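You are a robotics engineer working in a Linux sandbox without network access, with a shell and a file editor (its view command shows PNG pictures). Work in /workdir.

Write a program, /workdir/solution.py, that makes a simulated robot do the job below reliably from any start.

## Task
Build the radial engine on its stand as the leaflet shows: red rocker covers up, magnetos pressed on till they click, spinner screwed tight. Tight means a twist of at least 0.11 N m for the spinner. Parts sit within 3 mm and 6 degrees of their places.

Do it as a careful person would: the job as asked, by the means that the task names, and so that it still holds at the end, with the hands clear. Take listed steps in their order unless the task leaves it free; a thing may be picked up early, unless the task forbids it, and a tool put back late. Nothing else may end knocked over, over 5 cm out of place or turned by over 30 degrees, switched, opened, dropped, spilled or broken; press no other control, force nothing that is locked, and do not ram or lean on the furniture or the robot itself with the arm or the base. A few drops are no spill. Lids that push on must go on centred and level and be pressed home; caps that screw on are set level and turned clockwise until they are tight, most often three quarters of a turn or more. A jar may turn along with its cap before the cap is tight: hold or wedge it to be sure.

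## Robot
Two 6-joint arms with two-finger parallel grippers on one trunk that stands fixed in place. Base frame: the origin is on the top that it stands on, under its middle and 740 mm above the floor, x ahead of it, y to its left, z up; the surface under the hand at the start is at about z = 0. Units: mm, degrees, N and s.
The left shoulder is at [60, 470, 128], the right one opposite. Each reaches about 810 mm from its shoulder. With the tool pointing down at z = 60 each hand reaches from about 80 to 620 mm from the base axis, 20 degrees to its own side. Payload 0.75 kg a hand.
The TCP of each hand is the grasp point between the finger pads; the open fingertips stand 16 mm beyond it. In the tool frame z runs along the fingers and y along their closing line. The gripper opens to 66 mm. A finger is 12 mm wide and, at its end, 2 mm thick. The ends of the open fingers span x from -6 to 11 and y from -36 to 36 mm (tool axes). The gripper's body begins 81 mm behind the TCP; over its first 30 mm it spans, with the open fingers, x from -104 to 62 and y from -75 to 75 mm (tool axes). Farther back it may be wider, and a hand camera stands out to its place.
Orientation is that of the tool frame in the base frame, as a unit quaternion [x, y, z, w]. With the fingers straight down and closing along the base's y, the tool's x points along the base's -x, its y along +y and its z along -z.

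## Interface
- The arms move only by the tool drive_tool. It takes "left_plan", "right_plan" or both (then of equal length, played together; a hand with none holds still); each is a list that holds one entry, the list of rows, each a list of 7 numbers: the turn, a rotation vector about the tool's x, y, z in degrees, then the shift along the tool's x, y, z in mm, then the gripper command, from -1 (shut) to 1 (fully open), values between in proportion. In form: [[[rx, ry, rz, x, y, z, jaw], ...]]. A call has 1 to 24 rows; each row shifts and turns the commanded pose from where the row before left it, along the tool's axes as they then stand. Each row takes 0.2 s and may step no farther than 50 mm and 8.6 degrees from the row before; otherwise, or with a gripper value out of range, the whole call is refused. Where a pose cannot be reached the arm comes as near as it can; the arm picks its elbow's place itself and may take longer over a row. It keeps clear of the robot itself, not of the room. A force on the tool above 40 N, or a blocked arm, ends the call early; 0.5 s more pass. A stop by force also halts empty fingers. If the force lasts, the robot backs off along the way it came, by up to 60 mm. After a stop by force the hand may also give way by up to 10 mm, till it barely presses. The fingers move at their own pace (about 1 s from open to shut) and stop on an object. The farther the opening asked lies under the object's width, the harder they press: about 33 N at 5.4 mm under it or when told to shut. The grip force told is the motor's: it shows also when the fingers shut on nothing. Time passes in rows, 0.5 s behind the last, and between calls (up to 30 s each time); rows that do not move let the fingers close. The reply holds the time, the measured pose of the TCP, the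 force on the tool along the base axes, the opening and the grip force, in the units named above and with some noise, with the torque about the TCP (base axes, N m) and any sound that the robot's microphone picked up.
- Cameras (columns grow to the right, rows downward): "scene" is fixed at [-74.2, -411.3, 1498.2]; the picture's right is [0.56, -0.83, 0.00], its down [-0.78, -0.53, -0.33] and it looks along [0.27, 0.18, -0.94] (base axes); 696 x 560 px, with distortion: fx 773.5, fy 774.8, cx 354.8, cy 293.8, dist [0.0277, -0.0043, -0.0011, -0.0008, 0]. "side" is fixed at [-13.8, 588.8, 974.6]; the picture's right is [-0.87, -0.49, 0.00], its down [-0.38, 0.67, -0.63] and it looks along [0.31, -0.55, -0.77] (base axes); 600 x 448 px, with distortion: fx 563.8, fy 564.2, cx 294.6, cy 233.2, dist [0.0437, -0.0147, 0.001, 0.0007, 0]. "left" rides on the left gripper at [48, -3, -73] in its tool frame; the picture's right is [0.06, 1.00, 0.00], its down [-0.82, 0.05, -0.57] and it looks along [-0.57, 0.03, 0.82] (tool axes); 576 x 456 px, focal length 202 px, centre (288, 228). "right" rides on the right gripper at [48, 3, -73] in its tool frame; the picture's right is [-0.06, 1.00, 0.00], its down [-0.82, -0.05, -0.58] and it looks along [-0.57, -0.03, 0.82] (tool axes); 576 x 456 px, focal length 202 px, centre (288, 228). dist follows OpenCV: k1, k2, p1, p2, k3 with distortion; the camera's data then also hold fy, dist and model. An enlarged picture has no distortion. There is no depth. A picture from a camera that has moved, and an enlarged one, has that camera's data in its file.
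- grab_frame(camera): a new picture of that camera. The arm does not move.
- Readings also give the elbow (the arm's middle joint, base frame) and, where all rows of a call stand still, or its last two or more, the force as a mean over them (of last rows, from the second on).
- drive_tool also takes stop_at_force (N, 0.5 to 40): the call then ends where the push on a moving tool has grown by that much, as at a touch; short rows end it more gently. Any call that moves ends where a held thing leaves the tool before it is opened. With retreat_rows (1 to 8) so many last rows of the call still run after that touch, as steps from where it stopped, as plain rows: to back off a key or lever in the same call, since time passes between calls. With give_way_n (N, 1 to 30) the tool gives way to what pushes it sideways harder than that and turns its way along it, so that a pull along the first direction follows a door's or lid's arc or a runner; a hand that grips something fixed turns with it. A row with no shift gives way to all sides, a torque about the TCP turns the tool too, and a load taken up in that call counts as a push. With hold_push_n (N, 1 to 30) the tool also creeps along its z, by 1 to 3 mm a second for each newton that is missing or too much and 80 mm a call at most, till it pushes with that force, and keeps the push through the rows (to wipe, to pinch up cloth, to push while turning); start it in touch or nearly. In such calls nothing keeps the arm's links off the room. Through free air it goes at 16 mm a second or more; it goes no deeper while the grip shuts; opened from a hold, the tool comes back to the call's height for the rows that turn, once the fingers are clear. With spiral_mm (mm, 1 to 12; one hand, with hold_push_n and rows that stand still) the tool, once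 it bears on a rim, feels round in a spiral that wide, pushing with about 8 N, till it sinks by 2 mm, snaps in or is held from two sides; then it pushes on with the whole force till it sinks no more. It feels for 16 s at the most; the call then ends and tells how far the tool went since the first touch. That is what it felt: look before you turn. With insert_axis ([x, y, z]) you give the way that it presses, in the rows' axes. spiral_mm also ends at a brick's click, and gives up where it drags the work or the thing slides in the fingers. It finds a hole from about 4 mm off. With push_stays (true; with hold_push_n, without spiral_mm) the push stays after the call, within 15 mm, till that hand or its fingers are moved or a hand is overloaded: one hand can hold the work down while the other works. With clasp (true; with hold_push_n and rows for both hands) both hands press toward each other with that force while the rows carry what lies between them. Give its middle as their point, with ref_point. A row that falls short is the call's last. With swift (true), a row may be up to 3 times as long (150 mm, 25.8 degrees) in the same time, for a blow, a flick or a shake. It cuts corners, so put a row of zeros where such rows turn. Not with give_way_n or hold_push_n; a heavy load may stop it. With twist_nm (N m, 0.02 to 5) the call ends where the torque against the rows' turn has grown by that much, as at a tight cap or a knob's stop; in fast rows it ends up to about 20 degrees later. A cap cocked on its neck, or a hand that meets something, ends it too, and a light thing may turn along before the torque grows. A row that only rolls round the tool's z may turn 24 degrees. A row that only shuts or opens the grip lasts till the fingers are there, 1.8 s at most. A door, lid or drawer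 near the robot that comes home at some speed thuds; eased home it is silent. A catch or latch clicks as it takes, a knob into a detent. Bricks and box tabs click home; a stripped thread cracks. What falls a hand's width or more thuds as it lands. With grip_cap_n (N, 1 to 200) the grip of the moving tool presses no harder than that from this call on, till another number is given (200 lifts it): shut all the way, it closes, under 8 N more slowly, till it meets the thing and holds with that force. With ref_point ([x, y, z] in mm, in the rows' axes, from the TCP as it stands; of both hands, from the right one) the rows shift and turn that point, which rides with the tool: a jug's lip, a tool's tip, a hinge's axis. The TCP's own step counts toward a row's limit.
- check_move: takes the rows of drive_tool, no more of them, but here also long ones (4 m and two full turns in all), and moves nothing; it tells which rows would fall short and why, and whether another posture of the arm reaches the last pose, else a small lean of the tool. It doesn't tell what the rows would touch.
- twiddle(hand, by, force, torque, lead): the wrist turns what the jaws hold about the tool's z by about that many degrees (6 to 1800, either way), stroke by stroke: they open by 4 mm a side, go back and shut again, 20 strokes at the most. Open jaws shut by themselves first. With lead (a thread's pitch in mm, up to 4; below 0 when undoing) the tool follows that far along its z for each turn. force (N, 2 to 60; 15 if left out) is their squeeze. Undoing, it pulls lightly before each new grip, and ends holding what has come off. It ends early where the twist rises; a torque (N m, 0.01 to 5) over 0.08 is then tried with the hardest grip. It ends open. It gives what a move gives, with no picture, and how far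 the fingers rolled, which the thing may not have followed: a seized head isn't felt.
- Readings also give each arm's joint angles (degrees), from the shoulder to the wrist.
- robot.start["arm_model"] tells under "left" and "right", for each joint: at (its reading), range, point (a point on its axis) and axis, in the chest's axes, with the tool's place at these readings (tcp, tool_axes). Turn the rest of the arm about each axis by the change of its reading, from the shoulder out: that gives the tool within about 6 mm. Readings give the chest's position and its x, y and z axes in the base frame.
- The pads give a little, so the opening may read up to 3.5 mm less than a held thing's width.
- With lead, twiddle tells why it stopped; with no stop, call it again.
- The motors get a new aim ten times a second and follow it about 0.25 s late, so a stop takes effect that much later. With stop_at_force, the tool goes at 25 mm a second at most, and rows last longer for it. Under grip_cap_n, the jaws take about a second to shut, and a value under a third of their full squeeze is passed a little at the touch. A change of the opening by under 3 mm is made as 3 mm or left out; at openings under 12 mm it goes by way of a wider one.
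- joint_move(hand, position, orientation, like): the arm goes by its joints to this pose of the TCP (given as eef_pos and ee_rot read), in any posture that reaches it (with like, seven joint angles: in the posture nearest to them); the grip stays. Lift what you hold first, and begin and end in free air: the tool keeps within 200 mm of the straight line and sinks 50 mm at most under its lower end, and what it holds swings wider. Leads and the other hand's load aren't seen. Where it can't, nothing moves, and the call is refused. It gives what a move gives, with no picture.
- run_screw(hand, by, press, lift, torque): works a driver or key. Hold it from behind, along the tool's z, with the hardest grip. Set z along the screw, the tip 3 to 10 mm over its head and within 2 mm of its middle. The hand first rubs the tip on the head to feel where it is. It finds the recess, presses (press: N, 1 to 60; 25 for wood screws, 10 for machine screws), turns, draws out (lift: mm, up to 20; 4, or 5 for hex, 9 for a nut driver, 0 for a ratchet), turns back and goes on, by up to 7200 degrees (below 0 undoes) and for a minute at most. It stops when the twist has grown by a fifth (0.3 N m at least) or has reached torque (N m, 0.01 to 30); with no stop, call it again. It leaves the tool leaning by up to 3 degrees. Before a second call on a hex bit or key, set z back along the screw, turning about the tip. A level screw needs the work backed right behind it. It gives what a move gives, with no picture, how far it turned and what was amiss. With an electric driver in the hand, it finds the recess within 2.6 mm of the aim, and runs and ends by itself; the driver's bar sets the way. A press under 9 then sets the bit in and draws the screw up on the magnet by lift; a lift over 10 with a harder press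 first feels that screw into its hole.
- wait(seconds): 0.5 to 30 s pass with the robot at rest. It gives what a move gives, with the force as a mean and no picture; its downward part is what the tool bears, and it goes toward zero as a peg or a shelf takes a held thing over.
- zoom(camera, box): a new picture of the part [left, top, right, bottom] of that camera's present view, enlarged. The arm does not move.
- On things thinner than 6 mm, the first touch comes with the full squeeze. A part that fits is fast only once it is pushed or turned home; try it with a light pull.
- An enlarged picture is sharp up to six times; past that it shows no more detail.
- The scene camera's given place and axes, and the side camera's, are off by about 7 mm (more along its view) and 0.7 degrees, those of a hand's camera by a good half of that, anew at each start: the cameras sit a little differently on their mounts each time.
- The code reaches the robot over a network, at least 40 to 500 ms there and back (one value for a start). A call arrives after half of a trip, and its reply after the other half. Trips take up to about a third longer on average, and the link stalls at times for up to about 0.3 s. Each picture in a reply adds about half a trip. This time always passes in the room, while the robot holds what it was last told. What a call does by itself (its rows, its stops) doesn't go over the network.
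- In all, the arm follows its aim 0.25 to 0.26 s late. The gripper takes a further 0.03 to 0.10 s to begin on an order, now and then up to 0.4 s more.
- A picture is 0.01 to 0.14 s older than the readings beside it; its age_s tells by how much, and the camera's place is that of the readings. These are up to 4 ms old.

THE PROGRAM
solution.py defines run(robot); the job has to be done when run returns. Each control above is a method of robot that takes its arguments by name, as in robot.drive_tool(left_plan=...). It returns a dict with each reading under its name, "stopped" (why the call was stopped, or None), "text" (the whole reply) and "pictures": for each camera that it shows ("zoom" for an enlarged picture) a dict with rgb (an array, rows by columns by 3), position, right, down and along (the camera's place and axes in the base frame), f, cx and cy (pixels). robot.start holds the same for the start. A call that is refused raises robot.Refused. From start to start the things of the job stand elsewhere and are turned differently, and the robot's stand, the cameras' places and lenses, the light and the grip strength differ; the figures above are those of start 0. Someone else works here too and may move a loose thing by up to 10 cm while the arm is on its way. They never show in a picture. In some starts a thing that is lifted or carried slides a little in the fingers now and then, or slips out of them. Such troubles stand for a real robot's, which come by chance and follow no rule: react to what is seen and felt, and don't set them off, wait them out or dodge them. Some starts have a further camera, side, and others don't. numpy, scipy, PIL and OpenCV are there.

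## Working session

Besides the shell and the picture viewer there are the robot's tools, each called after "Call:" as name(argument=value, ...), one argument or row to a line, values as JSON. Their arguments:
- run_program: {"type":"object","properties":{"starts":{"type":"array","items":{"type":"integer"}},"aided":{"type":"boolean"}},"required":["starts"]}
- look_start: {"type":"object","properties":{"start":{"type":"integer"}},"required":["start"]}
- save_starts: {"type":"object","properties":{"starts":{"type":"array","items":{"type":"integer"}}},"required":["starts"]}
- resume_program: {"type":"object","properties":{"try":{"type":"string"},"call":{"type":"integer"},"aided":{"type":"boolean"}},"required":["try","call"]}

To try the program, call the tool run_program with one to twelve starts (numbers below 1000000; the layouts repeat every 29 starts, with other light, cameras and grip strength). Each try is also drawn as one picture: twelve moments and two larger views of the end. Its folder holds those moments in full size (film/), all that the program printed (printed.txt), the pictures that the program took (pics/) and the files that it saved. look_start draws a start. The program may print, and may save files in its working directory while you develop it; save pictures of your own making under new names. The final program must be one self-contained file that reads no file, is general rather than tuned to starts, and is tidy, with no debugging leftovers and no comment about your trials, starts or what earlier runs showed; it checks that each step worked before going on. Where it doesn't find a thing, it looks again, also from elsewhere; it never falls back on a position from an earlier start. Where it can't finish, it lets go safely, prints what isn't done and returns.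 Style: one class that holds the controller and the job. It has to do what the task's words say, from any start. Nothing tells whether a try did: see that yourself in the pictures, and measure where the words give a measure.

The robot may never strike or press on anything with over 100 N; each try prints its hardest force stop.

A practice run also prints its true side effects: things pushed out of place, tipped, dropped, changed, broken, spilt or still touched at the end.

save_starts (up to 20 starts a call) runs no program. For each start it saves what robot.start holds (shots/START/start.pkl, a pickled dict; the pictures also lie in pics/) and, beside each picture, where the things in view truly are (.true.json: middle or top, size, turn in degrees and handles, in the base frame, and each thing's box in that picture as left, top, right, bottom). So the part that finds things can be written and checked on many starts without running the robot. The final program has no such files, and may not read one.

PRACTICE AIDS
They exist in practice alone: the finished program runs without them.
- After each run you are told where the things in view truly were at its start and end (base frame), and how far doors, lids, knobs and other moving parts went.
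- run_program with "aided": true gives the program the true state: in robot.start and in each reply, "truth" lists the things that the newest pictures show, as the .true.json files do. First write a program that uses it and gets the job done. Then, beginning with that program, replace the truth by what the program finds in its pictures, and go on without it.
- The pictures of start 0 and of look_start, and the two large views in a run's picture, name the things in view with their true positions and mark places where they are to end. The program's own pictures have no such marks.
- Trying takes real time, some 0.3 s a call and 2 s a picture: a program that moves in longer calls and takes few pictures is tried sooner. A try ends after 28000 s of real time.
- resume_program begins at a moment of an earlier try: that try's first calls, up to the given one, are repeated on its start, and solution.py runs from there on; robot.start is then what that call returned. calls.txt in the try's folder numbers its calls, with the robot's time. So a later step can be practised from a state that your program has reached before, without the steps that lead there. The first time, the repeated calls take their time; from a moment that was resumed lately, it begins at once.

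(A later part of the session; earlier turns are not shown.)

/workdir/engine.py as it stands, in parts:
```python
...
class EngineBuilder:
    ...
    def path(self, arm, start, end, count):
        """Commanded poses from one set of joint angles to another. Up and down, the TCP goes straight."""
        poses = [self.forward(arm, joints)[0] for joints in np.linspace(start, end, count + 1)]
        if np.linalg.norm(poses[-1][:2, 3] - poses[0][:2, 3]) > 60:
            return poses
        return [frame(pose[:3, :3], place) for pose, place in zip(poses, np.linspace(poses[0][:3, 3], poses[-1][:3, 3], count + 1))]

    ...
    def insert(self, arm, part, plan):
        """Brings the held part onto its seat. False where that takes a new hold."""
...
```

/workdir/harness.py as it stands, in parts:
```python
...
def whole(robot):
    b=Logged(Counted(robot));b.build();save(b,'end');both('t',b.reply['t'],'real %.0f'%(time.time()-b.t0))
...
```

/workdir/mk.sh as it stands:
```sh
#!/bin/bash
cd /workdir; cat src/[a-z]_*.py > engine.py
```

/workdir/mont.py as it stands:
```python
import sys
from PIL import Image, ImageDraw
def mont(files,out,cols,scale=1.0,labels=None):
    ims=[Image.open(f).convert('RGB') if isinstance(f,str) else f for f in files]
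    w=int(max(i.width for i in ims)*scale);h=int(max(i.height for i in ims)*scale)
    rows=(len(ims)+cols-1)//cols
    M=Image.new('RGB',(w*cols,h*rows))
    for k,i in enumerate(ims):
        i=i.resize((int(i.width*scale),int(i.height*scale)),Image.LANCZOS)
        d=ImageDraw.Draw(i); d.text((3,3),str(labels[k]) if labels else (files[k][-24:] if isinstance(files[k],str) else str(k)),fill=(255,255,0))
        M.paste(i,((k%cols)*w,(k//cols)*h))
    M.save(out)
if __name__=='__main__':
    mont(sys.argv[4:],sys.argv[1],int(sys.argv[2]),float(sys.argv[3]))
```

```bash
cd /workdir; cat harness.py log.sh sub.py sf.py
```

```text
"""Development wrapper: logs every fit, draws overlays."""
import sys,pickle,time,json,os
sys.path.insert(0,'/workdir')
import numpy as np,cv2
import engine as E
from engine import *
np.set_printoptions(precision=2,suppress=True,linewidth=220)
import builtins
def print(*a):
    with open('log.txt','a') as f: builtins.print(*a,file=f)
def both(*a): print('!!',*a);builtins.print(*a)
E.print=both
def d6(x): return np.r_[x[:3],np.degrees(x[3:])]
def overlay(pic,bodies,gain=1.6):
    im=np.clip(255*(pic['rgb']/255.)**(1/gain),0,255).astype(np.uint8).copy()
    w=visible_edges(pic,bodies,3);u=projected_edges(pic,*bodies[0],w)[0]
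    for x,y in np.round(u).astype(int): im[y,x]=(0,255,0)
    return im
NAMES={'engine stand':'stand','exhaust ring':'ring','cam drum':'drum','engine cylinder':'cylinder','front crankcase':'cover','planet gear':'planet','sun gear':'sun','nose case':'nose'}
def truth_parts(things):
    out=[]
    for t in things:
        k=NAMES.get(t['name'])
        if not k: continue
        T=shift(t['centre'][0],t['centre'][1],t['foot_top_z'][0])@turn('z',t['yaw'])
        if k=='cover': T=T@shift(y=2)
        if k=='cylinder': T=T@shift(x=-1)
        out.append((k,T))
        if k=='ring': out+=[('magneto',T@shift(128,0)),('magneto',T@shift(128,-48)),('spinner',T@shift(73,130))]
        if k=='nose': out.append(('propeller',T@shift(-72,-100)@turn('z',90)))
    return out
class Logged(EngineBuilder):
    def __init__(s,robot):
        s.n=0;s.t0=time.time();os.makedirs('fits',exist_ok=True);s.ctx=None
        real=E.fit_shape
        def spy(pic,bodies,prior):
            t=time.process_time();fit=real(pic,bodies,prior);arm,part=s.ctx or (None,None);kind=part.kind if part else 'hand'
            where='' if part is None or part.bearer is None else 'fitted' if part.bearer is s.stand else 'held'
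            names={id(v):k for k,v in s.shapes.items()};names.update({id(s.finger_shapes[0]):'f0',id(s.finger_shapes[1]):'f1',id(s.open_hand):'hand'})
            ok,jpg=cv2.imencode('.png',pic['rgb'])
            rec=dict(pic={k:v for k,v in pic.items() if k in('f','cx','cy')},png=jpg,bodies=[(names[id(a)],b) for a,b in bodies],prior=prior,fit=fit and vars(fit),kind=kind,where=where,
                     arm=arm and arm.name,joints=arm and arm.joints,camera=arm and s.camera_pose(arm),index=part and [p is part for p in s.parts].index(True),t=s.reply['t'])
            pickle.dump(rec,open(f'fits/{s.n:03d}.pkl','wb'))
            if fit: print(f'  [{s.n}] t={s.reply["t"]} {kind} {where} score {fit.score:.2f} n{fit.count} tw',d6(fit.twist),'sd',d6(np.sqrt(prior.diagonal())).round(1),f'{time.process_time()-t:.1f}s')
            else: print(f'  [{s.n}] {kind} {where} not in view')
            s.n+=1;return fit
        E.fit_shape=spy
        super().__init__(robot)
    def measure(s,arm,part,pic):
        s.ctx=arm,part;r=super().measure(arm,part,pic);s.ctx=None;return r
    def move_joints(s,arm,targets,pace,free):
        q0=arm.joints;lag=arm.lag.copy();super().move_joints(arm,targets,pace,free)
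        with open('moves.pkl','ab') as f: pickle.dump(dict(arm=arm.name,q0=q0,q=arm.joints,aim=arm.aim_joints,target=targets[-1],J=s.forward(arm,arm.joints)[1],F=s.reply[arm.name+'_ft_force'],T=s.reply[arm.name+'_wrist_torque'],pace=pace,free=free,t=s.reply['t'],lag=lag,caller=sys._getframe(1).f_code.co_name,held=arm.held and arm.held.kind),f)
    def lower(s,arm,goal,point,height,stride,slack=0.0,push=4.0):
        s.low=goal;r=super().lower(arm,goal,point,height,stride,slack,push);print('  lower to %.1f ->'%height,r);return r
    def steer(s,arm,step,point):
        r=super().steer(arm,step,point);m=-d6(s.miss(arm,s.low,point))
        if getattr(s,'seat',None): m=d6(np.r_[s.offset(arm.held,s.seat),untwist(inverse(s.seat_pose(s.seat))@s.pose(arm.held))[3:]])
        print('   s %4.1f | %5.2f %5.2f %6.1f | %5.2f %5.2f %5.2f | F %s w %s'%(step[2],*m,s.reply[arm.name+'_ft_force'],s.reply[arm.name+'_grip_width']));return r
    def is_there(s,part):
        a=s.pose(part);r=super().is_there(part);b=s.pose(part)
        print('FOUND' if r else 'MIRAGE',part.kind,a[:2,3].round(),round(heading(a)),'->',b[:3,3].round(1),round(heading(b)),'overlap %.2f'%np.mean(s.gaps(part,b)<2.5));return r
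    def search(s,views,near,radius,u):
        print('SEARCH',[k[:3] for k in MARKS if s.missing(k)],np.round(near),len(views));super().search(views,near,radius,u)
    def prepare(s):
        super().prepare();save(s,'start')
    def fit_one(s,kind,seats):
        i=sum(p.bearer is s.stand for p in s.parts);print('STEP',i,kind);r=super().fit_one(kind,seats);save(s,str(i));return r
    def overview(s,arm,x,y,yaw):
        real=E.colour_maps
        def spy(pics,cam):
            pickle.dump(([dict(f=p['f'],cx=p['cx'],cy=p['cy'],png=cv2.imencode('.png',p['rgb'])[1]) for p in pics],cam),open('view_%04d.pkl'%s.robot.n,'wb'));return real(pics,cam)
        E.colour_maps=spy
        try: return super().overview(arm,x,y,yaw)
        finally: E.colour_maps=real
    def pick(s,arm,part,grip):
        tool=s.pose(part)@grip;print('PICK',arm.name,part.kind,s.pose(part)[:3,3].round(),'tool z',tool[:3,2].round(2),'yaw %.0f'%wrapped(heading(tool)+180))
        super().pick(arm,part,grip);print('in hand',d6(untwist(inverse(s.own_pose(part))@inverse(grip))),s.reply[arm.name+'_grip_width'],s.reply[arm.name+'_finger_force'])
    def slide_on(s,arm,part,seat):
        s.seat=seat
        try: r=super().slide_on(arm,part,seat)
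        finally: s.seat=None
        s.tell(arm,part,seat,'slid %s'%r);return r
    def ease_in(s,arm,part,seat):
        s.seat=seat
        try: r=super().ease_in(arm,part,seat)
        finally: s.seat=None
        s.tell(arm,part,seat,'slid %s'%r);return r
    def slid_since(s,part,before):
        r=super().slid_since(part,before)
        if (r>(1.5,3)).any(): print('SLIDE',part.kind,d6(untwist(shift(*-PAD)@s.own_pose(part)@inverse(before)@shift(*PAD))),s.reply['t'])
        return r
    def inspect(s,arm,part,spot):
        b=s.own_pose(part);super().inspect(arm,part,spot);print('INSPECT',d6(untwist(shift(*-PAD)@s.own_pose(part)@inverse(b)@shift(*PAD))))
    def release(s,arm,part,seat):
        r=super().release(arm,part,seat);s.tell(arm,part,seat,'left %s'%r);return r
    def wind(s,arm):
        n=len(s.twists);r=super().wind(arm);print('wind',r,s.twists[n:],arm.joints[5]);return r
    def tell(s,arm,part,seat,word):
        print(word,d6(untwist(inverse(s.seat_pose(seat))@s.pose(part))),s.reply[arm.name+'_ft_force'],s.reply[arm.name+'_grip_width'],s.reply['t'])
    def from_truth(s):
        for k,T in truth_parts(s.robot.start['truth']):
            p=s.new_part(k,T,spread(4,.3,.2,3 if k in('stand','cylinder','cover','propeller') else 7 if k in('planet','sun') else .01))
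            if k=='stand': s.stand=p
    def of(s,k): return [p for p in s.parts if p.kind==k]
_shapes={}
def load(path):
    if not _shapes:
        _shapes.update({k:make_shape(v.solids()) for k,v in KINDS.items()});_shapes.update(f0=make_shape(finger_solids(-1)),f1=make_shape(finger_solids(1)),hand=make_shape([(c+[0,33*s,0],t) for s in(-1,1) for c,t in finger_solids(s)]))
    r=pickle.load(open(path,'rb'));r['pic']['rgb']=cv2.imdecode(r['png'],1);r['B']=[(_shapes[k],T) for k,T in r['bodies']];return r

class Counted:
    """robot proxy that counts calls"""
    def __init__(s,robot,start=None,n=0): s.r=robot;s.start=start or robot.start;s.n=n;s.Refused=robot.Refused
    def __getattr__(s,name):
        f=getattr(s.r,name)
        def call(*a,**k):
            r=f(*a,**k);s.n+=1
            if k.get('hold_push_n') or name=='twiddle': print('   TEXT',[l for l in r['text'].split('\n') if not l.startswith(('left_','right_','chest','t:','right joints','left joints')) or l.startswith('right_mean')])
            elif r.get('stopped'): print('   STOPPED',s.n,name,r['stopped'])
            for line in r['text'].split('\n'):
                if 'sound' in line.lower() or 'heard' in line.lower(): print('   SOUND',s.n,line)
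            return r
        return call
def save(b,name):
    d={k:v for k,v in vars(b).items() if k not in('robot','shapes','finger_shapes','open_hand','ctx')}
    keep=[(p,p.shape,p.traits) for p in b.parts]
    for p in b.parts: p.shape=p.traits=None
    pickle.dump((d,b.robot.start,b.robot.n),open(f'cp_{name}.pkl','wb'))
    for p,a,c in keep: p.shape,p.traits=a,c
    print('== checkpoint',name,'call',b.robot.n,'t',b.reply['t'],'real %.0f'%(time.time()-b.t0))
def restore(robot,path):
    import glob
    d,start,n=pickle.load(open(glob.glob('/workdir/runs/'+path)[0],'rb'));b=Logged(Counted(robot,start,n));vars(b).update(d);b.t0=time.time()
    for p in b.parts: p.shape,p.traits=b.shapes[p.kind],KINDS[p.kind]
    for a in b.left,b.right: a.ways=getattr(a,'ways',np.zeros(6))
    return b
def begin(robot):
    b=Logged(Counted(robot));b.prepare();return b
def whole(robot):
    b=Logged(Counted(robot));b.build();save(b,'end');both('t',b.reply['t'],'real %.0f'%(time.time()-b.t0))
def do_steps(b,count=99):
    b.last_seen=getattr(b,'last_seen',None)
    for k,seats in b.steps():
        done=[p for p in b.parts if p.kind==k and p.bearer is b.stand]
        seats=[s for s in seats if not any(np.linalg.norm(b.offset(p,s))<8 for p in done)]
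        while seats:
            seats=b.persist(functools.partial(b.fit_one,k,seats),7);count-=1
            if not count: return
    b.withdraw()
__all__=[k for k in globals() if not k.startswith('_') and k!='print']
#!/bin/bash
# log.sh RUN [pattern-from] : printed text without the fits
f=$(ls -d /workdir/runs/$1*/log.txt /workdir/runs/$1*/printed.txt 2>/dev/null| head -1)
sed -n "/${2:-.}/,\$p" $f | grep -v '^  \[' | cut -c1-${W:-200}
def sub(f,a,b):
    f='/workdir/'+f;s=open(f).read();assert s.count(a)==1,(f,s.count(a),a);open(f,'w').write(s.replace(a,b))
def between(f,a,z,b):
    f='/workdir/'+f;s=open(f).read();assert s.count(a)==1,(f,s.count(a),a);i=s.index(a);j=s.index(z,i) if z else len(s);open(f,'w').write(s[:i]+b+s[j:])
"""python3 sf.py RUN "[idx]" cols scale : overlays of logged fits"""
import sys,glob
from harness import *
from PIL import Image
from mont import mont
run=sorted(glob.glob(f'/workdir/runs/{sys.argv[1]}*'))[0];idx=list(eval(sys.argv[2]));ims=[];lab=[]
for i in idx:
    r=load(f'{run}/fits/{i:03d}.pkl');B=r['B']
    if r['fit']: B[0]=(B[0][0],B[0][1]@twist(r['fit']['twist']))
    ims.append(Image.fromarray(overlay(r['pic'],B)));lab.append(f"{i} {r['kind']} {r['where']} {r['fit'] and round(r['fit']['score'],2)}")
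mont(ims,'/workdir/v/a.png',int(sys.argv[3]),float(sys.argv[4]) if len(sys.argv)>4 else 1,lab)
```

```bash
cd /workdir; ./mk.sh; cat > solution.py <<'E'
import sys
sys.path.insert(0,'/workdir')
from harness import whole
def run(robot): whole(robot)
E
cp solution.py dev_full.py; python3 -c "import harness"; nproc
```

```text
2
```

Call:
run_program(
  starts=[29,30,36,38,41,46,51,37],
)

```text
start 29: the program ran to its end; ended at 1440 s after 1247 calls; force stops 0; side effects: none; picture: runs/031_start29/film.png
truly, at the start (base frame, mm): engine stand middle [332.0, -189.0, 75.0], turned -109.0 degrees; exhaust ring middle [290.0, -427.0, 15.0], turned -91.0 degrees; cam drum middle [290.0, -427.0, 20.0], turned -91.0 degrees; engine cylinder middle [198.0, -39.0, 24.0], turned -79.0 degrees; engine cylinder middle [180.0, 53.0, 24.0], turned -79.0 degrees; engine cylinder middle [263.0, -27.0, 24.0], turned -79.0 degrees; engine cylinder middle [245.0, 66.0, 24.0], turned -79.0 degrees; engine cylinder middle [328.0, -14.0, 24.0], turned -79.0 degrees; engine cylinder middle [310.0, 78.0, 24.0], turned -79.0 degrees; engine cylinder middle [393.0, -2.0, 24.0], turned -79.0 degrees; front crankcase middle [441.0, -409.0, 23.0], turned -91.0 degrees; planet gear middle [333.0, -556.0, 14.0], turned -91.0 degrees; planet gear middle [381.0, -557.0, 14.0], turned -91.0 degrees; planet gear middle [429.0, -558.0, 14.0], turned -91.0 degrees; sun gear middle [477.0, -560.0, 19.0], turned -91.0 degrees; nose case middle [386.0, 94.0, 24.0], turned -79.0 degrees
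truly, at the end (base frame, mm): engine stand middle [334.0, -192.0, 75.0], turned -112.0 degrees; exhaust ring middle [334.0, -192.0, 41.0], turned 157.0 degrees; cam drum middle [333.0, -192.0, 58.0], turned -97.0 degrees; engine cylinder middle [385.0, -162.0, 64.0], turned 30.0 degrees; engine cylinder middle [342.0, -133.0, 64.0], turned 81.0 degrees; engine cylinder middle [351.0, -248.0, 64.0], turned -73.0 degrees; engine cylinder middle [389.0, -214.0, 64.0], turned -21.0 degrees; engine cylinder middle [275.0, -196.0, 64.0], turned -176.0 degrees; engine cylinder middle [293.0, -148.0, 64.0], turned 133.0 degrees; engine cylinder middle [300.0, -241.0, 64.0], turned -124.0 degrees; front crankcase middle [331.0, -191.0, 85.0], turned -112.0 degrees; planet gear middle [350.0, -198.0, 94.0], turned -179.0 degrees; planet gear middle [331.0, -174.0, 94.0], turned -61.0 degrees; planet gear middle [319.0, -203.0, 94.0], turned -149.0 degrees; sun gear middle [333.0, -191.0, 99.0], turned 147.0 degrees; nose case middle [334.0, -192.0, 104.0], turned 34.0 degrees
Trying again: the propeller is out of reach.
Trying again: the propeller does not go on in this hold.
The engine is built.
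t 1440.0 real 1716

start 30: the program ran to its end; ended at 1473 s after 1630 calls; force stops 0; side effects: none; picture: runs/031_start30/film.png
truly, at the start (base frame, mm): engine stand middle [403.0, -259.0, 75.0], turned -99.0 degrees; exhaust ring middle [261.0, -442.0, 15.0], turned -92.0 degrees; cam drum middle [261.0, -442.0, 20.0], turned -92.0 degrees; engine cylinder middle [204.0, -66.0, 24.0], turned -89.0 degrees; engine cylinder middle [203.0, 28.0, 24.0], turned -89.0 degrees; engine cylinder middle [270.0, -65.0, 24.0], turned -89.0 degrees; engine cylinder middle [269.0, 29.0, 24.0], turned -89.0 degrees; engine cylinder middle [336.0, -64.0, 24.0], turned -89.0 degrees; engine cylinder middle [335.0, 30.0, 24.0], turned -89.0 degrees; engine cylinder middle [402.0, -63.0, 24.0], turned -89.0 degrees; front crankcase middle [411.0, -426.0, 23.0], turned -92.0 degrees; planet gear middle [302.0, -571.0, 14.0], turned -92.0 degrees; planet gear middle [350.0, -573.0, 14.0], turned -92.0 degrees; planet gear middle [398.0, -575.0, 14.0], turned -92.0 degrees; sun gear middle [445.0, -577.0, 19.0], turned -92.0 degrees; nose case middle [413.0, 32.0, 24.0], turned -89.0 degrees
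truly, at the end (base frame, mm): engine stand middle [404.0, -260.0, 75.0], turned -100.0 degrees; exhaust ring middle [403.0, -260.0, 41.0], turned -12.0 degrees; cam drum middle [404.0, -260.0, 58.0], turned -101.0 degrees; engine cylinder middle [462.0, -270.0, 64.0], turned -10.0 degrees; engine cylinder middle [356.0, -225.0, 64.0], turned 144.0 degrees; engine cylinder middle [401.0, -200.0, 64.0], turned 93.0 degrees; engine cylinder middle [380.0, -314.0, 64.0], turned -113.0 degrees; engine cylinder middle [432.0, -312.0, 64.0], turned -62.0 degrees; engine cylinder middle [347.0, -275.0, 64.0], turned -165.0 degrees; engine cylinder middle [448.0, -220.0, 64.0], turned 41.0 degrees; front crankcase middle [402.0, -259.0, 85.0], turned -100.0 degrees; planet gear middle [422.0, -262.0, 94.0], turned 13.0 degrees; planet gear middle [398.0, -243.0, 94.0], turned -48.0 degrees; planet gear middle [393.0, -273.0, 94.0], turned -138.0 degrees; sun gear middle [404.0, -259.0, 99.0], turned -92.0 degrees; nose case middle [404.0, -259.0, 104.0], turned 157.0 degrees
Trying again: the propeller is out of reach.
The engine is built.
t 1473.2 real 1748

start 36: the program ran to its end; ended at 1678 s after 1286 calls; force stops 0; side effects: none; picture: runs/031_start36/film.png
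truly, at the start (base frame, mm): engine stand middle [395.0, -183.0, 75.0], turned -104.0 degrees; exhaust ring middle [261.0, -408.0, 15.0], turned -91.0 degrees; cam drum middle [261.0, -408.0, 20.0], turned -91.0 degrees; engine cylinder middle [201.0, 38.0, 24.0], turned -102.0 degrees; engine cylinder middle [220.0, 130.0, 24.0], turned -102.0 degrees; engine cylinder middle [265.0, 24.0, 24.0], turned -102.0 degrees; engine cylinder middle [285.0, 116.0, 24.0], turned -102.0 degrees; engine cylinder middle [330.0, 11.0, 24.0], turned -102.0 degrees; engine cylinder middle [349.0, 103.0, 24.0], turned -102.0 degrees; engine cylinder middle [395.0, -3.0, 24.0], turned -102.0 degrees; front crankcase middle [411.0, -389.0, 23.0], turned -91.0 degrees; planet gear middle [304.0, -537.0, 14.0], turned -91.0 degrees; planet gear middle [352.0, -538.0, 14.0], turned -91.0 degrees; planet gear middle [400.0, -539.0, 14.0], turned -91.0 degrees; sun gear middle [448.0, -540.0, 19.0], turned -91.0 degrees; nose case middle [426.0, 88.0, 24.0], turned -102.0 degrees
truly, at the end (base frame, mm): engine stand middle [396.0, -184.0, 75.0], turned -105.0 degrees; exhaust ring middle [396.0, -184.0, 41.0], turned 134.0 degrees; cam drum middle [396.0, -184.0, 58.0], turned 158.0 degrees; engine cylinder middle [453.0, -199.0, 64.0], turned -15.0 degrees; engine cylinder middle [368.0, -236.0, 64.0], turned -118.0 degrees; engine cylinder middle [398.0, -125.0, 64.0], turned 87.0 degrees; engine cylinder middle [337.0, -195.0, 64.0], turned -169.0 degrees; engine cylinder middle [443.0, -148.0, 64.0], turned 37.0 degrees; engine cylinder middle [350.0, -146.0, 64.0], turned 140.0 degrees; engine cylinder middle [420.0, -238.0, 64.0], turned -66.0 degrees; front crankcase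 middle [394.0, -183.0, 85.0], turned -105.0 degrees; planet gear middle [413.0, -188.0, 94.0], turned 18.0 degrees; planet gear middle [391.0, -166.0, 94.0], turned -52.0 degrees; planet gear middle [383.0, -196.0, 94.0], turned -113.0 degrees; sun gear middle [396.0, -184.0, 99.0], turned 30.0 degrees; nose case middle [396.0, -184.0, 104.0], turned -67.0 degrees
Trying again: the magneto does not go on in this hold.
Trying again: the propeller is out of reach.
The engine is built.
t 1678.3 real 1836

start 38: the program ran to its end; ended at 1647 s after 1355 calls; force stops 0; side effects: none; picture: runs/031_start38/film.png
truly, at the start (base frame, mm): engine stand middle [337.0, -198.0, 75.0], turned -118.0 degrees; exhaust ring middle [295.0, -399.0, 15.0], turned -93.0 degrees; cam drum middle [295.0, -399.0, 20.0], turned -93.0 degrees; engine cylinder middle [199.0, 59.0, 24.0], turned -106.0 degrees; engine cylinder middle [226.0, 149.0, 24.0], turned -106.0 degrees; engine cylinder middle [263.0, 41.0, 24.0], turned -106.0 degrees; engine cylinder middle [289.0, 131.0, 24.0], turned -106.0 degrees; engine cylinder middle [326.0, 22.0, 24.0], turned -106.0 degrees; engine cylinder middle [352.0, 113.0, 24.0], turned -106.0 degrees; engine cylinder middle [390.0, 4.0, 24.0], turned -106.0 degrees; front crankcase middle [446.0, -386.0, 23.0], turned -93.0 degrees; planet gear middle [333.0, -530.0, 14.0], turned -93.0 degrees; planet gear middle [381.0, -532.0, 14.0], turned -93.0 degrees; planet gear middle [429.0, -535.0, 14.0], turned -93.0 degrees; sun gear middle [476.0, -538.0, 19.0], turned -93.0 degrees; nose case middle [428.0, 92.0, 24.0], turned -106.0 degrees
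truly, at the end (base frame, mm): engine stand middle [338.0, -198.0, 75.0], turned -118.0 degrees; exhaust ring middle [338.0, -198.0, 41.0], turned -32.0 degrees; cam drum middle [338.0, -198.0, 58.0], turned -167.0 degrees; engine cylinder middle [390.0, -226.0, 64.0], turned -29.0 degrees; engine cylinder middle [299.0, -242.0, 64.0], turned -131.0 degrees; engine cylinder middle [392.0, -175.0, 64.0], turned 23.0 degrees; engine cylinder middle [279.0, -195.0, 64.0], turned 177.0 degrees; engine cylinder middle [354.0, -141.0, 64.0], turned 74.0 degrees; engine cylinder middle [303.0, -150.0, 64.0], turned 126.0 degrees; engine cylinder middle [348.0, -256.0, 64.0], turned -80.0 degrees; front crankcase middle [336.0, -197.0, 85.0], turned -118.0 degrees; planet gear middle [337.0, -181.0, 94.0], turned -84.0 degrees; planet gear middle [353.0, -207.0, 94.0], turned -23.0 degrees; planet gear middle [323.0, -208.0, 94.0], turned -143.0 degrees; sun gear middle [338.0, -198.0, 99.0], turned 124.0 degrees; nose case middle [337.0, -198.0, 104.0], turned 106.0 degrees
Trying again: the cylinder is out of reach.
Trying again: the propeller is out of reach.
The engine is built.
t 1647.2 real 1831

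start 41: the program ran to its end; ended at 956 s after 836 calls; force stops 0; side effects: none; picture: runs/031_start41/film.png
truly, at the start (base frame, mm): engine stand middle [403.0, -199.0, 75.0], turned -111.0 degrees; exhaust ring middle [247.0, -406.0, 15.0], turned -90.0 degrees; cam drum middle [247.0, -406.0, 20.0], turned -90.0 degrees; engine cylinder middle [201.0, -42.0, 24.0], turned -70.0 degrees; engine cylinder middle [169.0, 46.0, 24.0], turned -70.0 degrees; engine cylinder middle [263.0, -20.0, 24.0], turned -70.0 degrees; engine cylinder middle [231.0, 68.0, 24.0], turned -70.0 degrees; engine cylinder middle [325.0, 2.0, 24.0], turned -70.0 degrees; engine cylinder middle [294.0, 91.0, 24.0], turned -70.0 degrees; engine cylinder middle [387.0, 24.0, 24.0], turned -70.0 degrees; front crankcase middle [396.0, -383.0, 23.0], turned -90.0 degrees; planet gear middle [294.0, -533.0, 14.0], turned -90.0 degrees; planet gear middle [342.0, -533.0, 14.0], turned -90.0 degrees; planet gear middle [390.0, -533.0, 14.0], turned -90.0 degrees; sun gear middle [438.0, -532.0, 19.0], turned -90.0 degrees; nose case middle [367.0, 118.0, 24.0], turned -70.0 degrees
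truly, at the end (base frame, mm): engine stand middle [403.0, -199.0, 75.0], turned -111.0 degrees; exhaust ring middle [403.0, -199.0, 41.0], turned -5.0 degrees; cam drum middle [403.0, -199.0, 58.0], turned 175.0 degrees; engine cylinder middle [411.0, -140.0, 64.0], turned 82.0 degrees; engine cylinder middle [458.0, -220.0, 64.0], turned -21.0 degrees; engine cylinder middle [454.0, -169.0, 64.0], turned 31.0 degrees; engine cylinder middle [363.0, -156.0, 64.0], turned 133.0 degrees; engine cylinder middle [421.0, -256.0, 64.0], turned -72.0 degrees; engine cylinder middle [344.0, -204.0, 64.0], turned -176.0 degrees; engine cylinder middle [327.0, 16.0, 22.0], turned -95.0 degrees; front crankcase middle [396.0, -383.0, 23.0], turned -90.0 degrees; planet gear middle [294.0, -533.0, 14.0], turned -90.0 degrees; planet gear middle [342.0, -533.0, 14.0], turned -90.0 degrees; planet gear middle [390.0, -533.0, 14.0], turned -90.0 degrees; sun gear middle [438.0, -532.0, 19.0], turned -90.0 degrees; nose case middle [367.0, 118.0, 24.0], turned -70.0 degrees
Trying again: the cylinder slipped out of the fingers.
Trying again: the cylinder does not go on in this hold.
Trying again: a pose is out of reach.
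Trying again: the cylinder is not where it was.
Trying again: no cylinder is to be found.
Trying again: no cylinder is to be found.
Trying again: no cylinder is to be found.
Giving up: no cylinder is to be found. Not done: cylinder, cover, magneto, planet, sun, nose, propeller, spinner.
t 955.6 real 861

start 46: the program ran to its end; ended at 1344 s after 1190 calls; force stops 0; side effects: none; picture: runs/031_start46/film.png
truly, at the start (base frame, mm): engine stand middle [336.0, -248.0, 75.0], turned -83.0 degrees; exhaust ring middle [253.0, -438.0, 15.0], turned -96.0 degrees; cam drum middle [253.0, -438.0, 20.0], turned -96.0 degrees; engine cylinder middle [229.0, -85.0, 24.0], turned -61.0 degrees; engine cylinder middle [183.0, -3.0, 24.0], turned -61.0 degrees; engine cylinder middle [286.0, -53.0, 24.0], turned -61.0 degrees; engine cylinder middle [240.0, 29.0, 24.0], turned -61.0 degrees; engine cylinder middle [344.0, -20.0, 24.0], turned -61.0 degrees; engine cylinder middle [298.0, 62.0, 24.0], turned -61.0 degrees; engine cylinder middle [401.0, 12.0, 24.0], turned -61.0 degrees; front crankcase middle [404.0, -432.0, 23.0], turned -96.0 degrees; planet gear middle [285.0, -570.0, 14.0], turned -96.0 degrees; planet gear middle [333.0, -575.0, 14.0], turned -96.0 degrees; planet gear middle [380.0, -580.0, 14.0], turned -96.0 degrees; sun gear middle [428.0, -585.0, 19.0], turned -96.0 degrees; nose case middle [365.0, 101.0, 24.0], turned -61.0 degrees
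truly, at the end (base frame, mm): engine stand middle [337.0, -249.0, 75.0], turned -84.0 degrees; exhaust ring middle [337.0, -249.0, 41.0], turned -59.0 degrees; cam drum middle [337.0, -250.0, 58.0], turned -165.0 degrees; engine cylinder middle [369.0, -199.0, 64.0], turned 57.0 degrees; engine cylinder middle [318.0, -193.0, 64.0], turned 109.0 degrees; engine cylinder middle [396.0, -244.0, 64.0], turned 6.0 degrees; engine cylinder middle [378.0, -292.0, 64.0], turned -46.0 degrees; engine cylinder middle [281.0, -229.0, 64.0], turned 160.0 degrees; engine cylinder middle [329.0, -308.0, 64.0], turned -97.0 degrees; engine cylinder middle [286.0, -280.0, 64.0], turned -149.0 degrees; front crankcase middle [334.0, -250.0, 85.0], turned -84.0 degrees; planet gear middle [354.0, -248.0, 94.0], turned -169.0 degrees; planet gear middle [326.0, -235.0, 94.0], turned -46.0 degrees; planet gear middle [329.0, -266.0, 94.0], turned -139.0 degrees; sun gear middle [337.0, -250.0, 99.0], turned 159.0 degrees; nose case middle [336.0, -249.0, 104.0], turned 97.0 degrees
The engine is built.
t 1344.1 real 1616

start 51: the program ran to its end; ended at 1460 s after 1390 calls; force stops 0; side effects: none; picture: runs/031_start51/film.png
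truly, at the start (base frame, mm): engine stand middle [390.0, -239.0, 75.0], turned -74.0 degrees; exhaust ring middle [247.0, -443.0, 15.0], turned -89.0 degrees; cam drum middle [247.0, -443.0, 20.0], turned -89.0 degrees; engine cylinder middle [210.0, -53.0, 24.0], turned -92.0 degrees; engine cylinder middle [214.0, 40.0, 24.0], turned -92.0 degrees; engine cylinder middle [276.0, -56.0, 24.0], turned -92.0 degrees; engine cylinder middle [280.0, 38.0, 24.0], turned -92.0 degrees; engine cylinder middle [342.0, -59.0, 24.0], turned -92.0 degrees; engine cylinder middle [346.0, 35.0, 24.0], turned -92.0 degrees; engine cylinder middle [408.0, -61.0, 24.0], turned -92.0 degrees; front crankcase middle [397.0, -419.0, 23.0], turned -89.0 degrees; planet gear middle [296.0, -570.0, 14.0], turned -89.0 degrees; planet gear middle [344.0, -570.0, 14.0], turned -89.0 degrees; planet gear middle [392.0, -569.0, 14.0], turned -89.0 degrees; sun gear middle [440.0, -568.0, 19.0], turned -89.0 degrees; nose case middle [424.0, 34.0, 24.0], turned -92.0 degrees
truly, at the end (base frame, mm): engine stand middle [390.0, -238.0, 75.0], turned -74.0 degrees; exhaust ring middle [390.0, -238.0, 41.0], turned 153.0 degrees; cam drum middle [390.0, -238.0, 58.0], turned 33.0 degrees; engine cylinder middle [332.0, -227.0, 64.0], turned 170.0 degrees; engine cylinder middle [413.0, -183.0, 64.0], turned 67.0 degrees; engine cylinder middle [346.0, -277.0, 64.0], turned -139.0 degrees; engine cylinder middle [362.0, -186.0, 64.0], turned 118.0 degrees; engine cylinder middle [447.0, -222.0, 64.0], turned 16.0 degrees; engine cylinder middle [393.0, -297.0, 64.0], turned -87.0 degrees; engine cylinder middle [438.0, -273.0, 64.0], turned -36.0 degrees; front crankcase middle [388.0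, -239.0, 85.0], turned -74.0 degrees; planet gear middle [407.0, -233.0, 94.0], turned 29.0 degrees; planet gear middle [377.0, -225.0, 94.0], turned -33.0 degrees; planet gear middle [385.0, -255.0, 94.0], turned -106.0 degrees; sun gear middle [390.0, -238.0, 99.0], turned 48.0 degrees; nose case middle [391.0, -238.0, 104.0], turned -15.0 degrees
Trying again: the cylinder is not where it was.
Trying again: the propeller is out of reach.
The engine is built.
t 1459.5 real 1781

start 37: the program ran to its end; ended at 1705 s after 1271 calls; force stops 0; side effects: none; picture: runs/031_start37/film.png
truly, at the start (base frame, mm): engine stand middle [393.0, -192.0, 75.0], turned -82.0 degrees; exhaust ring middle [256.0, -431.0, 15.0], turned -91.0 degrees; cam drum middle [256.0, -431.0, 20.0], turned -91.0 degrees; engine cylinder middle [207.0, 34.0, 24.0], turned -99.0 degrees; engine cylinder middle [222.0, 127.0, 24.0], turned -99.0 degrees; engine cylinder middle [272.0, 24.0, 24.0], turned -99.0 degrees; engine cylinder middle [287.0, 116.0, 24.0], turned -99.0 degrees; engine cylinder middle [337.0, 13.0, 24.0], turned -99.0 degrees; engine cylinder middle [352.0, 106.0, 24.0], turned -99.0 degrees; engine cylinder middle [402.0, 3.0, 24.0], turned -99.0 degrees; front crankcase middle [406.0, -411.0, 23.0], turned -91.0 degrees; planet gear middle [300.0, -559.0, 14.0], turned -91.0 degrees; planet gear middle [348.0, -560.0, 14.0], turned -91.0 degrees; planet gear middle [396.0, -561.0, 14.0], turned -91.0 degrees; sun gear middle [444.0, -561.0, 19.0], turned -91.0 degrees; nose case middle [429.0, 95.0, 24.0], turned -99.0 degrees
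truly, at the end (base frame, mm): engine stand middle [393.0, -192.0, 75.0], turned -83.0 degrees; exhaust ring middle [393.0, -192.0, 41.0], turned 143.0 degrees; cam drum middle [393.0, -192.0, 58.0], turned -2.0 degrees; engine cylinder middle [424.0, -141.0, 64.0], turned 59.0 degrees; engine cylinder middle [337.0, -173.0, 64.0], turned 162.0 degrees; engine cylinder middle [452.0, -184.0, 64.0], turned 7.0 degrees; engine cylinder middle [387.0, -251.0, 64.0], turned -96.0 degrees; engine cylinder middle [373.0, -136.0, 64.0], turned 110.0 degrees; engine cylinder middle [344.0, -224.0, 64.0], turned -147.0 degrees; engine cylinder middle [436.0, -233.0, 64.0], turned -44.0 degrees; front crankcase middle [391.0, -192.0, 85.0], turned -83.0 degrees; planet gear middle [410.0, -190.0, 94.0], turned 29.0 degrees; planet gear middle [382.0, -178.0, 94.0], turned -31.0 degrees; planet gear middle [386.0, -208.0, 94.0], turned -121.0 degrees; sun gear middle [393.0, -192.0, 99.0], turned 168.0 degrees; nose case middle [393.0, -192.0, 104.0], turned 165.0 degrees
Trying again: the cylinder is not where it was.
Trying again: the propeller is out of reach.
The engine is built.
t 1705.0 real 1827
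```

```bash
cd /workdir; ./log.sh 031_start41 'STEP 8' | grep -v '^   s' | head -80; ls runs/031_start41 | head -40; cat runs/031_start41/printed.txt | tail -5
```

```text
STEP 8 cylinder
PICK right cylinder [389.  27.   8.] tool z [-0.11  0.29 -0.95] yaw -70
  lower to 0.0 -> True
in hand [-1.13  0.33 -1.06  1.14  0.53  0.42] 26.9 32.3
SLIDE cylinder [-0.63  0.07  2.63 -0.66  5.2  -0.63] 547.1
INSPECT [-0.15  0.01  1.2   0.35  3.66 -0.32]
SLIDE cylinder [-1.45 -0.    2.69  0.69  8.33 -0.24] 552.2
SLIDE cylinder [-0.04 -0.02  1.05  0.05  3.78  0.18] 558.0
INSPECT [-0.15  0.03  0.54 -0.39  0.29 -0.05]
SLIDE cylinder [-1.44  0.03  4.38  0.33 12.4  -0.17] 563.0
!! Trying again: the cylinder does not go on in this hold.
INSPECT [-0.01  0.01  0.02 -0.01 -0.02  0.01]
  lower to -8.0 -> False
!! Trying again: a pose is out of reach.
STEP 8 cylinder
PICK right cylinder [390.  27.   8.] tool z [-0.03  0.31 -0.95] yaw -85
!! Trying again: the cylinder is not where it was.
STEP 8 cylinder
SEARCH ['cyl'] [390.  27.] 1
MIRAGE cylinder [328.  12.] -80 -> [328.  12.   8.] -80 overlap 0.00
MIRAGE cylinder [344.  14.] -88 -> [344.  14.   8.] -88 overlap 0.00
MIRAGE cylinder [350. -30.] 128 -> [350. -30.   8.] 128 overlap 0.00
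MIRAGE cylinder [336. -38.] 112 -> [336. -38.   8.] 112 overlap 0.00
MIRAGE cylinder [316.   0.] -56 -> [316.   0.   8.] -56 overlap 0.00
SEARCH ['cyl'] [ 406. -197.] 4
MIRAGE cylinder [ 468. -134.] 40 -> [ 468. -134.    8.] 40 overlap 0.04
MIRAGE cylinder [ 354. -116.] 128 -> [ 354. -116.    8.] 128 overlap 0.03
MIRAGE cylinder [418. -98.] 88 -> [418. -98.   8.] 88 overlap 0.00
MIRAGE cylinder [ 376. -114.] 128 -> [ 376. -114.    8.] 128 overlap 0.06
MIRAGE cylinder [328.  12.] -80 -> [328.  12.   8.] -80 overlap 0.00
MIRAGE cylinder [422. -54.] -96 -> [422. -54.   8.] -96 overlap 0.00
MIRAGE cylinder [332. -84.] -64 -> [332. -84.   8.] -64 overlap 0.00
MIRAGE cylinder [454. -68.] -152 -> [454. -68.   8.] -152 overlap 0.00
MIRAGE cylinder [350. -82.] -48 -> [350. -82.   8.] -48 overlap 0.00
MIRAGE cylinder [450. -84.] -176 -> [450. -84.   8.] -176 overlap 0.00
SEARCH ['cyl'] [ 406. -197.] 4
MIRAGE cylinder [324.   8.] -88 -> [324.   8.   8.] -88 overlap 0.00
MIRAGE cylinder [ 328. -272.] -160 -> [ 328. -272.    8.] -160 overlap 0.00
MIRAGE cylinder [342. -94.] -96 -> [342. -94.   8.] -96 overlap 0.00
MIRAGE cylinder [ 320. -292.] 96 -> [ 320. -292.    8.] 96 overlap 0.00
MIRAGE cylinder [ 456. -268.] -88 -> [ 436.5 -249.2   12.1] -71 overlap 0.21
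MIRAGE cylinder [ 324. -256.] -144 -> [ 324. -256.    8.] -144 overlap 0.01
MIRAGE cylinder [332.  22.] -64 -> [332.  22.   8.] -64 overlap 0.00
MIRAGE cylinder [ 310. -312.] 120 -> [ 310. -312.    8.] 120 overlap 0.00
MIRAGE cylinder [ 518. -156.] 168 -> [ 518. -156.    8.] 168 overlap 0.00
MIRAGE cylinder [412. -74.] -72 -> [412. -74.   8.] -72 overlap 0.00
!! Trying again: no cylinder is to be found.
STEP 8 cylinder
SEARCH ['cyl'] [ 406. -197.] 4
MIRAGE cylinder [ 468. -134.] 40 -> [ 468. -134.    8.] 40 overlap 0.04
MIRAGE cylinder [ 354. -116.] 128 -> [ 354. -116.    8.] 128 overlap 0.02
MIRAGE cylinder [418. -98.] 88 -> [418. -98.   8.] 88 overlap 0.00
MIRAGE cylinder [ 376. -114.] 128 -> [ 376. -114.    8.] 128 overlap 0.06
MIRAGE cylinder [328.  14.] -80 -> [328.  14.   8.] -80 overlap 0.00
MIRAGE cylinder [424. -56.] -104 -> [424. -56.   8.] -104 overlap 0.00
MIRAGE cylinder [456. -68.] -152 -> [456. -68.   8.] -152 overlap 0.00
MIRAGE cylinder [332. -84.] -64 -> [332. -84.   8.] -64 overlap 0.00
MIRAGE cylinder [352. -82.] -48 -> [352. -82.   8.] -48 overlap 0.00
MIRAGE cylinder [434. -94.] 72 -> [434. -94.   8.] 72 overlap 0.00
SEARCH ['cyl'] [ 406. -197.] 4
MIRAGE cylinder [328.  12.] -80 -> [328.  12.   8.] -80 overlap 0.00
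MIRAGE cylinder [ 328. -276.] -160 -> [ 328. -276.    8.] -160 overlap 0.00
MIRAGE cylinder [ 324. -260.] -144 -> [ 324. -260.    8.] -144 overlap 0.00
MIRAGE cylinder [ 456. -268.] -88 -> [ 436.4 -250.4   12.7] -71 overlap 0.22
MIRAGE cylinder [ 320. -294.] 112 -> [ 320. -294.    8.] 112 overlap 0.00
MIRAGE cylinder [334. -96.] -72 -> [334. -96.   8.] -72 overlap 0.00
MIRAGE cylinder [ 314. -312.] 96 -> [ 314. -312.    8.] 96 overlap 0.00
MIRAGE cylinder [412. -76.] -72 -> [412. -76.   8.] -72 overlap 0.00
MIRAGE cylinder [320.  -2.] -80 -> [320.  -2.   8.] -80 overlap 0.00
MIRAGE cylinder [ 520. -156.] 168 -> [ 520. -156.    8.] 168 overlap 0.00
!! Trying again: no cylinder is to be found.
STEP 8 cylinder
SEARCH ['cyl'] [ 407. -198.] 4
MIRAGE cylinder [ 468. -134.] 40 -> [ 468. -134.    8.] 40 overlap 0.04
MIRAGE cylinder [ 354. -116.] 128 -> [ 354. -116.    8.] 128 overlap 0.02
MIRAGE cylinder [ 376. -114.] 128 -> [ 376. -114.    8.] 128 overlap 0.06
MIRAGE cylinder [416. -98.] 88 -> [416. -98.   8.] 88 overlap 0.00
MIRAGE cylinder [328.  12.] -80 -> [328.  12.   8.] -80 overlap 0.00
MIRAGE cylinder [432. -98.] 72 -> [432. -98.   8.] 72 overlap 0.00
MIRAGE cylinder [420. -56.] -96 -> [420. -56.   8.] -96 overlap 0.00
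calls.txt
cp_0.pkl
cp_1.pkl
cp_2.pkl
cp_3.pkl
cp_4.pkl
cp_5.pkl
cp_6.pkl
cp_7.pkl
cp_end.pkl
cp_start.pkl
film
film.png
fits
log.txt
moves.pkl
pics
printed.txt
solution.py
view_0006.pkl
view_0016.pkl
view_0020.pkl
view_0023.pkl
view_0026.pkl
view_0269.pkl
view_0559.pkl
view_0572.pkl
view_0575.pkl
view_0578.pkl
view_0581.pkl
view_0604.pkl
view_0607.pkl
view_0610.pkl
view_0614.pkl
view_0638.pkl
view_0642.pkl
view_0645.pkl
view_0648.pkl
view_0671.pkl
view_0674.pkl
Trying again: no cylinder is to be found.
Trying again: no cylinder is to be found.
Trying again: no cylinder is to be found.
Giving up: no cylinder is to be found. Not done: cylinder, cover, magneto, planet, sun, nose, propeller, spinner.
t 955.6 real 861
```

```bash
cd /workdir; ./log.sh 031_start29 'STEP 17' | grep -v '^   s' | head -90
```

```text
STEP 17 propeller
PICK left propeller [272. 154.   8.] tool z [ 0. -0. -1.] yaw 12
  lower to 0.0 -> True
in hand [-1.85  0.07 -2.16 -0.02  0.41 -0.17] 28.8 31.9
INSPECT [-0.03  0.02  0.09 -0.01 -0.02  0.23]
  lower to -8.0 -> False
!! Trying again: the propeller is out of reach.
STEP 17 propeller
PICK left propeller [205. -40.   8.] tool z [ 0. -0. -1.] yaw -78
  lower to 0.0 -> True
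in hand [-0.88  0.16 -0.14  0.09  0.28 -0.07] 28.8 31.7
INSPECT [-0.03 -0.    0.05  0.02 -0.05 -0.07]
  lower to -8.0 -> False
PICK right propeller [268. -27.   8.] tool z [-0. -0. -1.] yaw -168
  lower to 0.0 -> True
in hand [-0.49 -0.02 -0.21 -0.49  0.2   0.54] 28.8 32.0
  lower to 12.0 -> False
   TEXT ['right_mean force: [-4.17, -3.99, 10.29]', 'the right tool went since the first touch: [1.3, 3.0, -5.5]', 'stopped in row 3 (right hand): it sank and bears again, or is held from two sides; t
slid False [ 0.31 -0.42 15.67 -0.53  0.7  -1.56] [-1.3, -2.3, 0.4] 28.8 1149.7
SLIDE propeller [-2.83  0.05 -5.95  0.01 -0.99  1.8 ] 1154.2
!! Trying again: the propeller does not go on in this hold.
INSPECT [-0.01  0.02  0.06 -0.03  0.05  0.12]
  lower to -8.0 -> False
STEP 17 propeller
PICK right propeller [267. -27.   8.] tool z [ 0.  0. -1.] yaw 12
  lower to 0.0 -> True
in hand [-0.62 -0.09  1.3  -0.14  0.17  0.78] 28.8 32.1
  lower to 12.0 -> False
   TEXT ['right_mean force: [0.03, -0.37, 8.59]', 'the right tool went since the first touch: [0.3, 0.4, -16.8]', 'stopped in row 3 (right hand): it sank and bears again, or is held from two sides; th
  lower to 12.0 -> True
  lower to 4.0 -> True
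  lower to -0.3 -> True
slid True [-0.4  -0.05 -0.95  0.01 -0.02 -0.87] [-0.8, -0.6, 0.1] 28.8 1224.8
left True [-0.28  0.3  -0.22 -0.09 -0.02 -0.92] [0.0, 0.5, 0.1] 36.8 1230.2
== checkpoint 17 call 1093 t 1230.2 real 1343
STEP 18 spinner
PICK right spinner [ 426. -494.    8.] tool z [ 0.  0. -1.] yaw -0
  lower to 0.0 -> True
in hand [ 0.09 -0.09 -0.47 -0.14  0.83  0.33] 28.8 32.0
  lower to 4.5 -> True
  lower to 4.0 -> True
  lower to -0.3 -> True
slid True [ 0.17  0.   -0.46  0.24  0.07  0.15] [1.9, 1.7, 12.6] 28.8 1265.7
left True [ 0.2  -0.17  1.15  0.26 -3.87  0.  ] [-0.1, 1.3, -6.3] 36.8 1270.0
  lower to 0.0 -> True
wind False [-0.01, 0.01, -0.01, 0.1, 0.08, 0.06, 0.05, 0.04, 0.05, 0.1, 0.08, 0.09, 0.08, 0.07, 0.01, 0.0, 0.05, 0.08, 0.08, 0.07, 0.07, 0.01] 169.02291535941296
left True [ 0.18 -0.05 -1.58  0.77  0.03 -0.  ] [-1.0, -1.4, -5.5] 36.8 1312.1
  lower to 0.0 -> True
wind False [0.06, 0.03, 0.07, 0.02, 0.06, 0.07, 0.01, -0.01, 0.01, -0.01, 0.01, 0.02, 0.04, -0.02] 170.83728874347472
left True [ 0.29 -0.25 -1.76  2.44 -0.16  0.  ] [4.5, 3.9, -2.3] 37.0 1356.5
  lower to 0.0 -> True
wind False [0.05, 0.04, 0.0, 0.03, 0.03, 0.03, 0.04, 0.05, 0.07, 0.07, 0.05, 0.07, 0.08, 0.03] 170.18630047361847
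left True [-0.01 -0.11 -2.99  2.03 -0.07 -0.  ] [-0.8, -0.5, -5.7] 36.8 1401.5
  lower to 0.0 -> True
wind True [0.09, 0.09, 0.26, 0.24, 0.24] -89.8118006831199
left True [-0.53 -0.17 -2.84 -0.81 -3.43  0.  ] [3.3, 3.3, -3.6] 37.6 1433.4
== checkpoint 18 call 1246 t 1433.4 real 1714
!! The engine is built.
== checkpoint end call 1247 t 1440.0 real 1716
!! t 1440.0 real 1716
```

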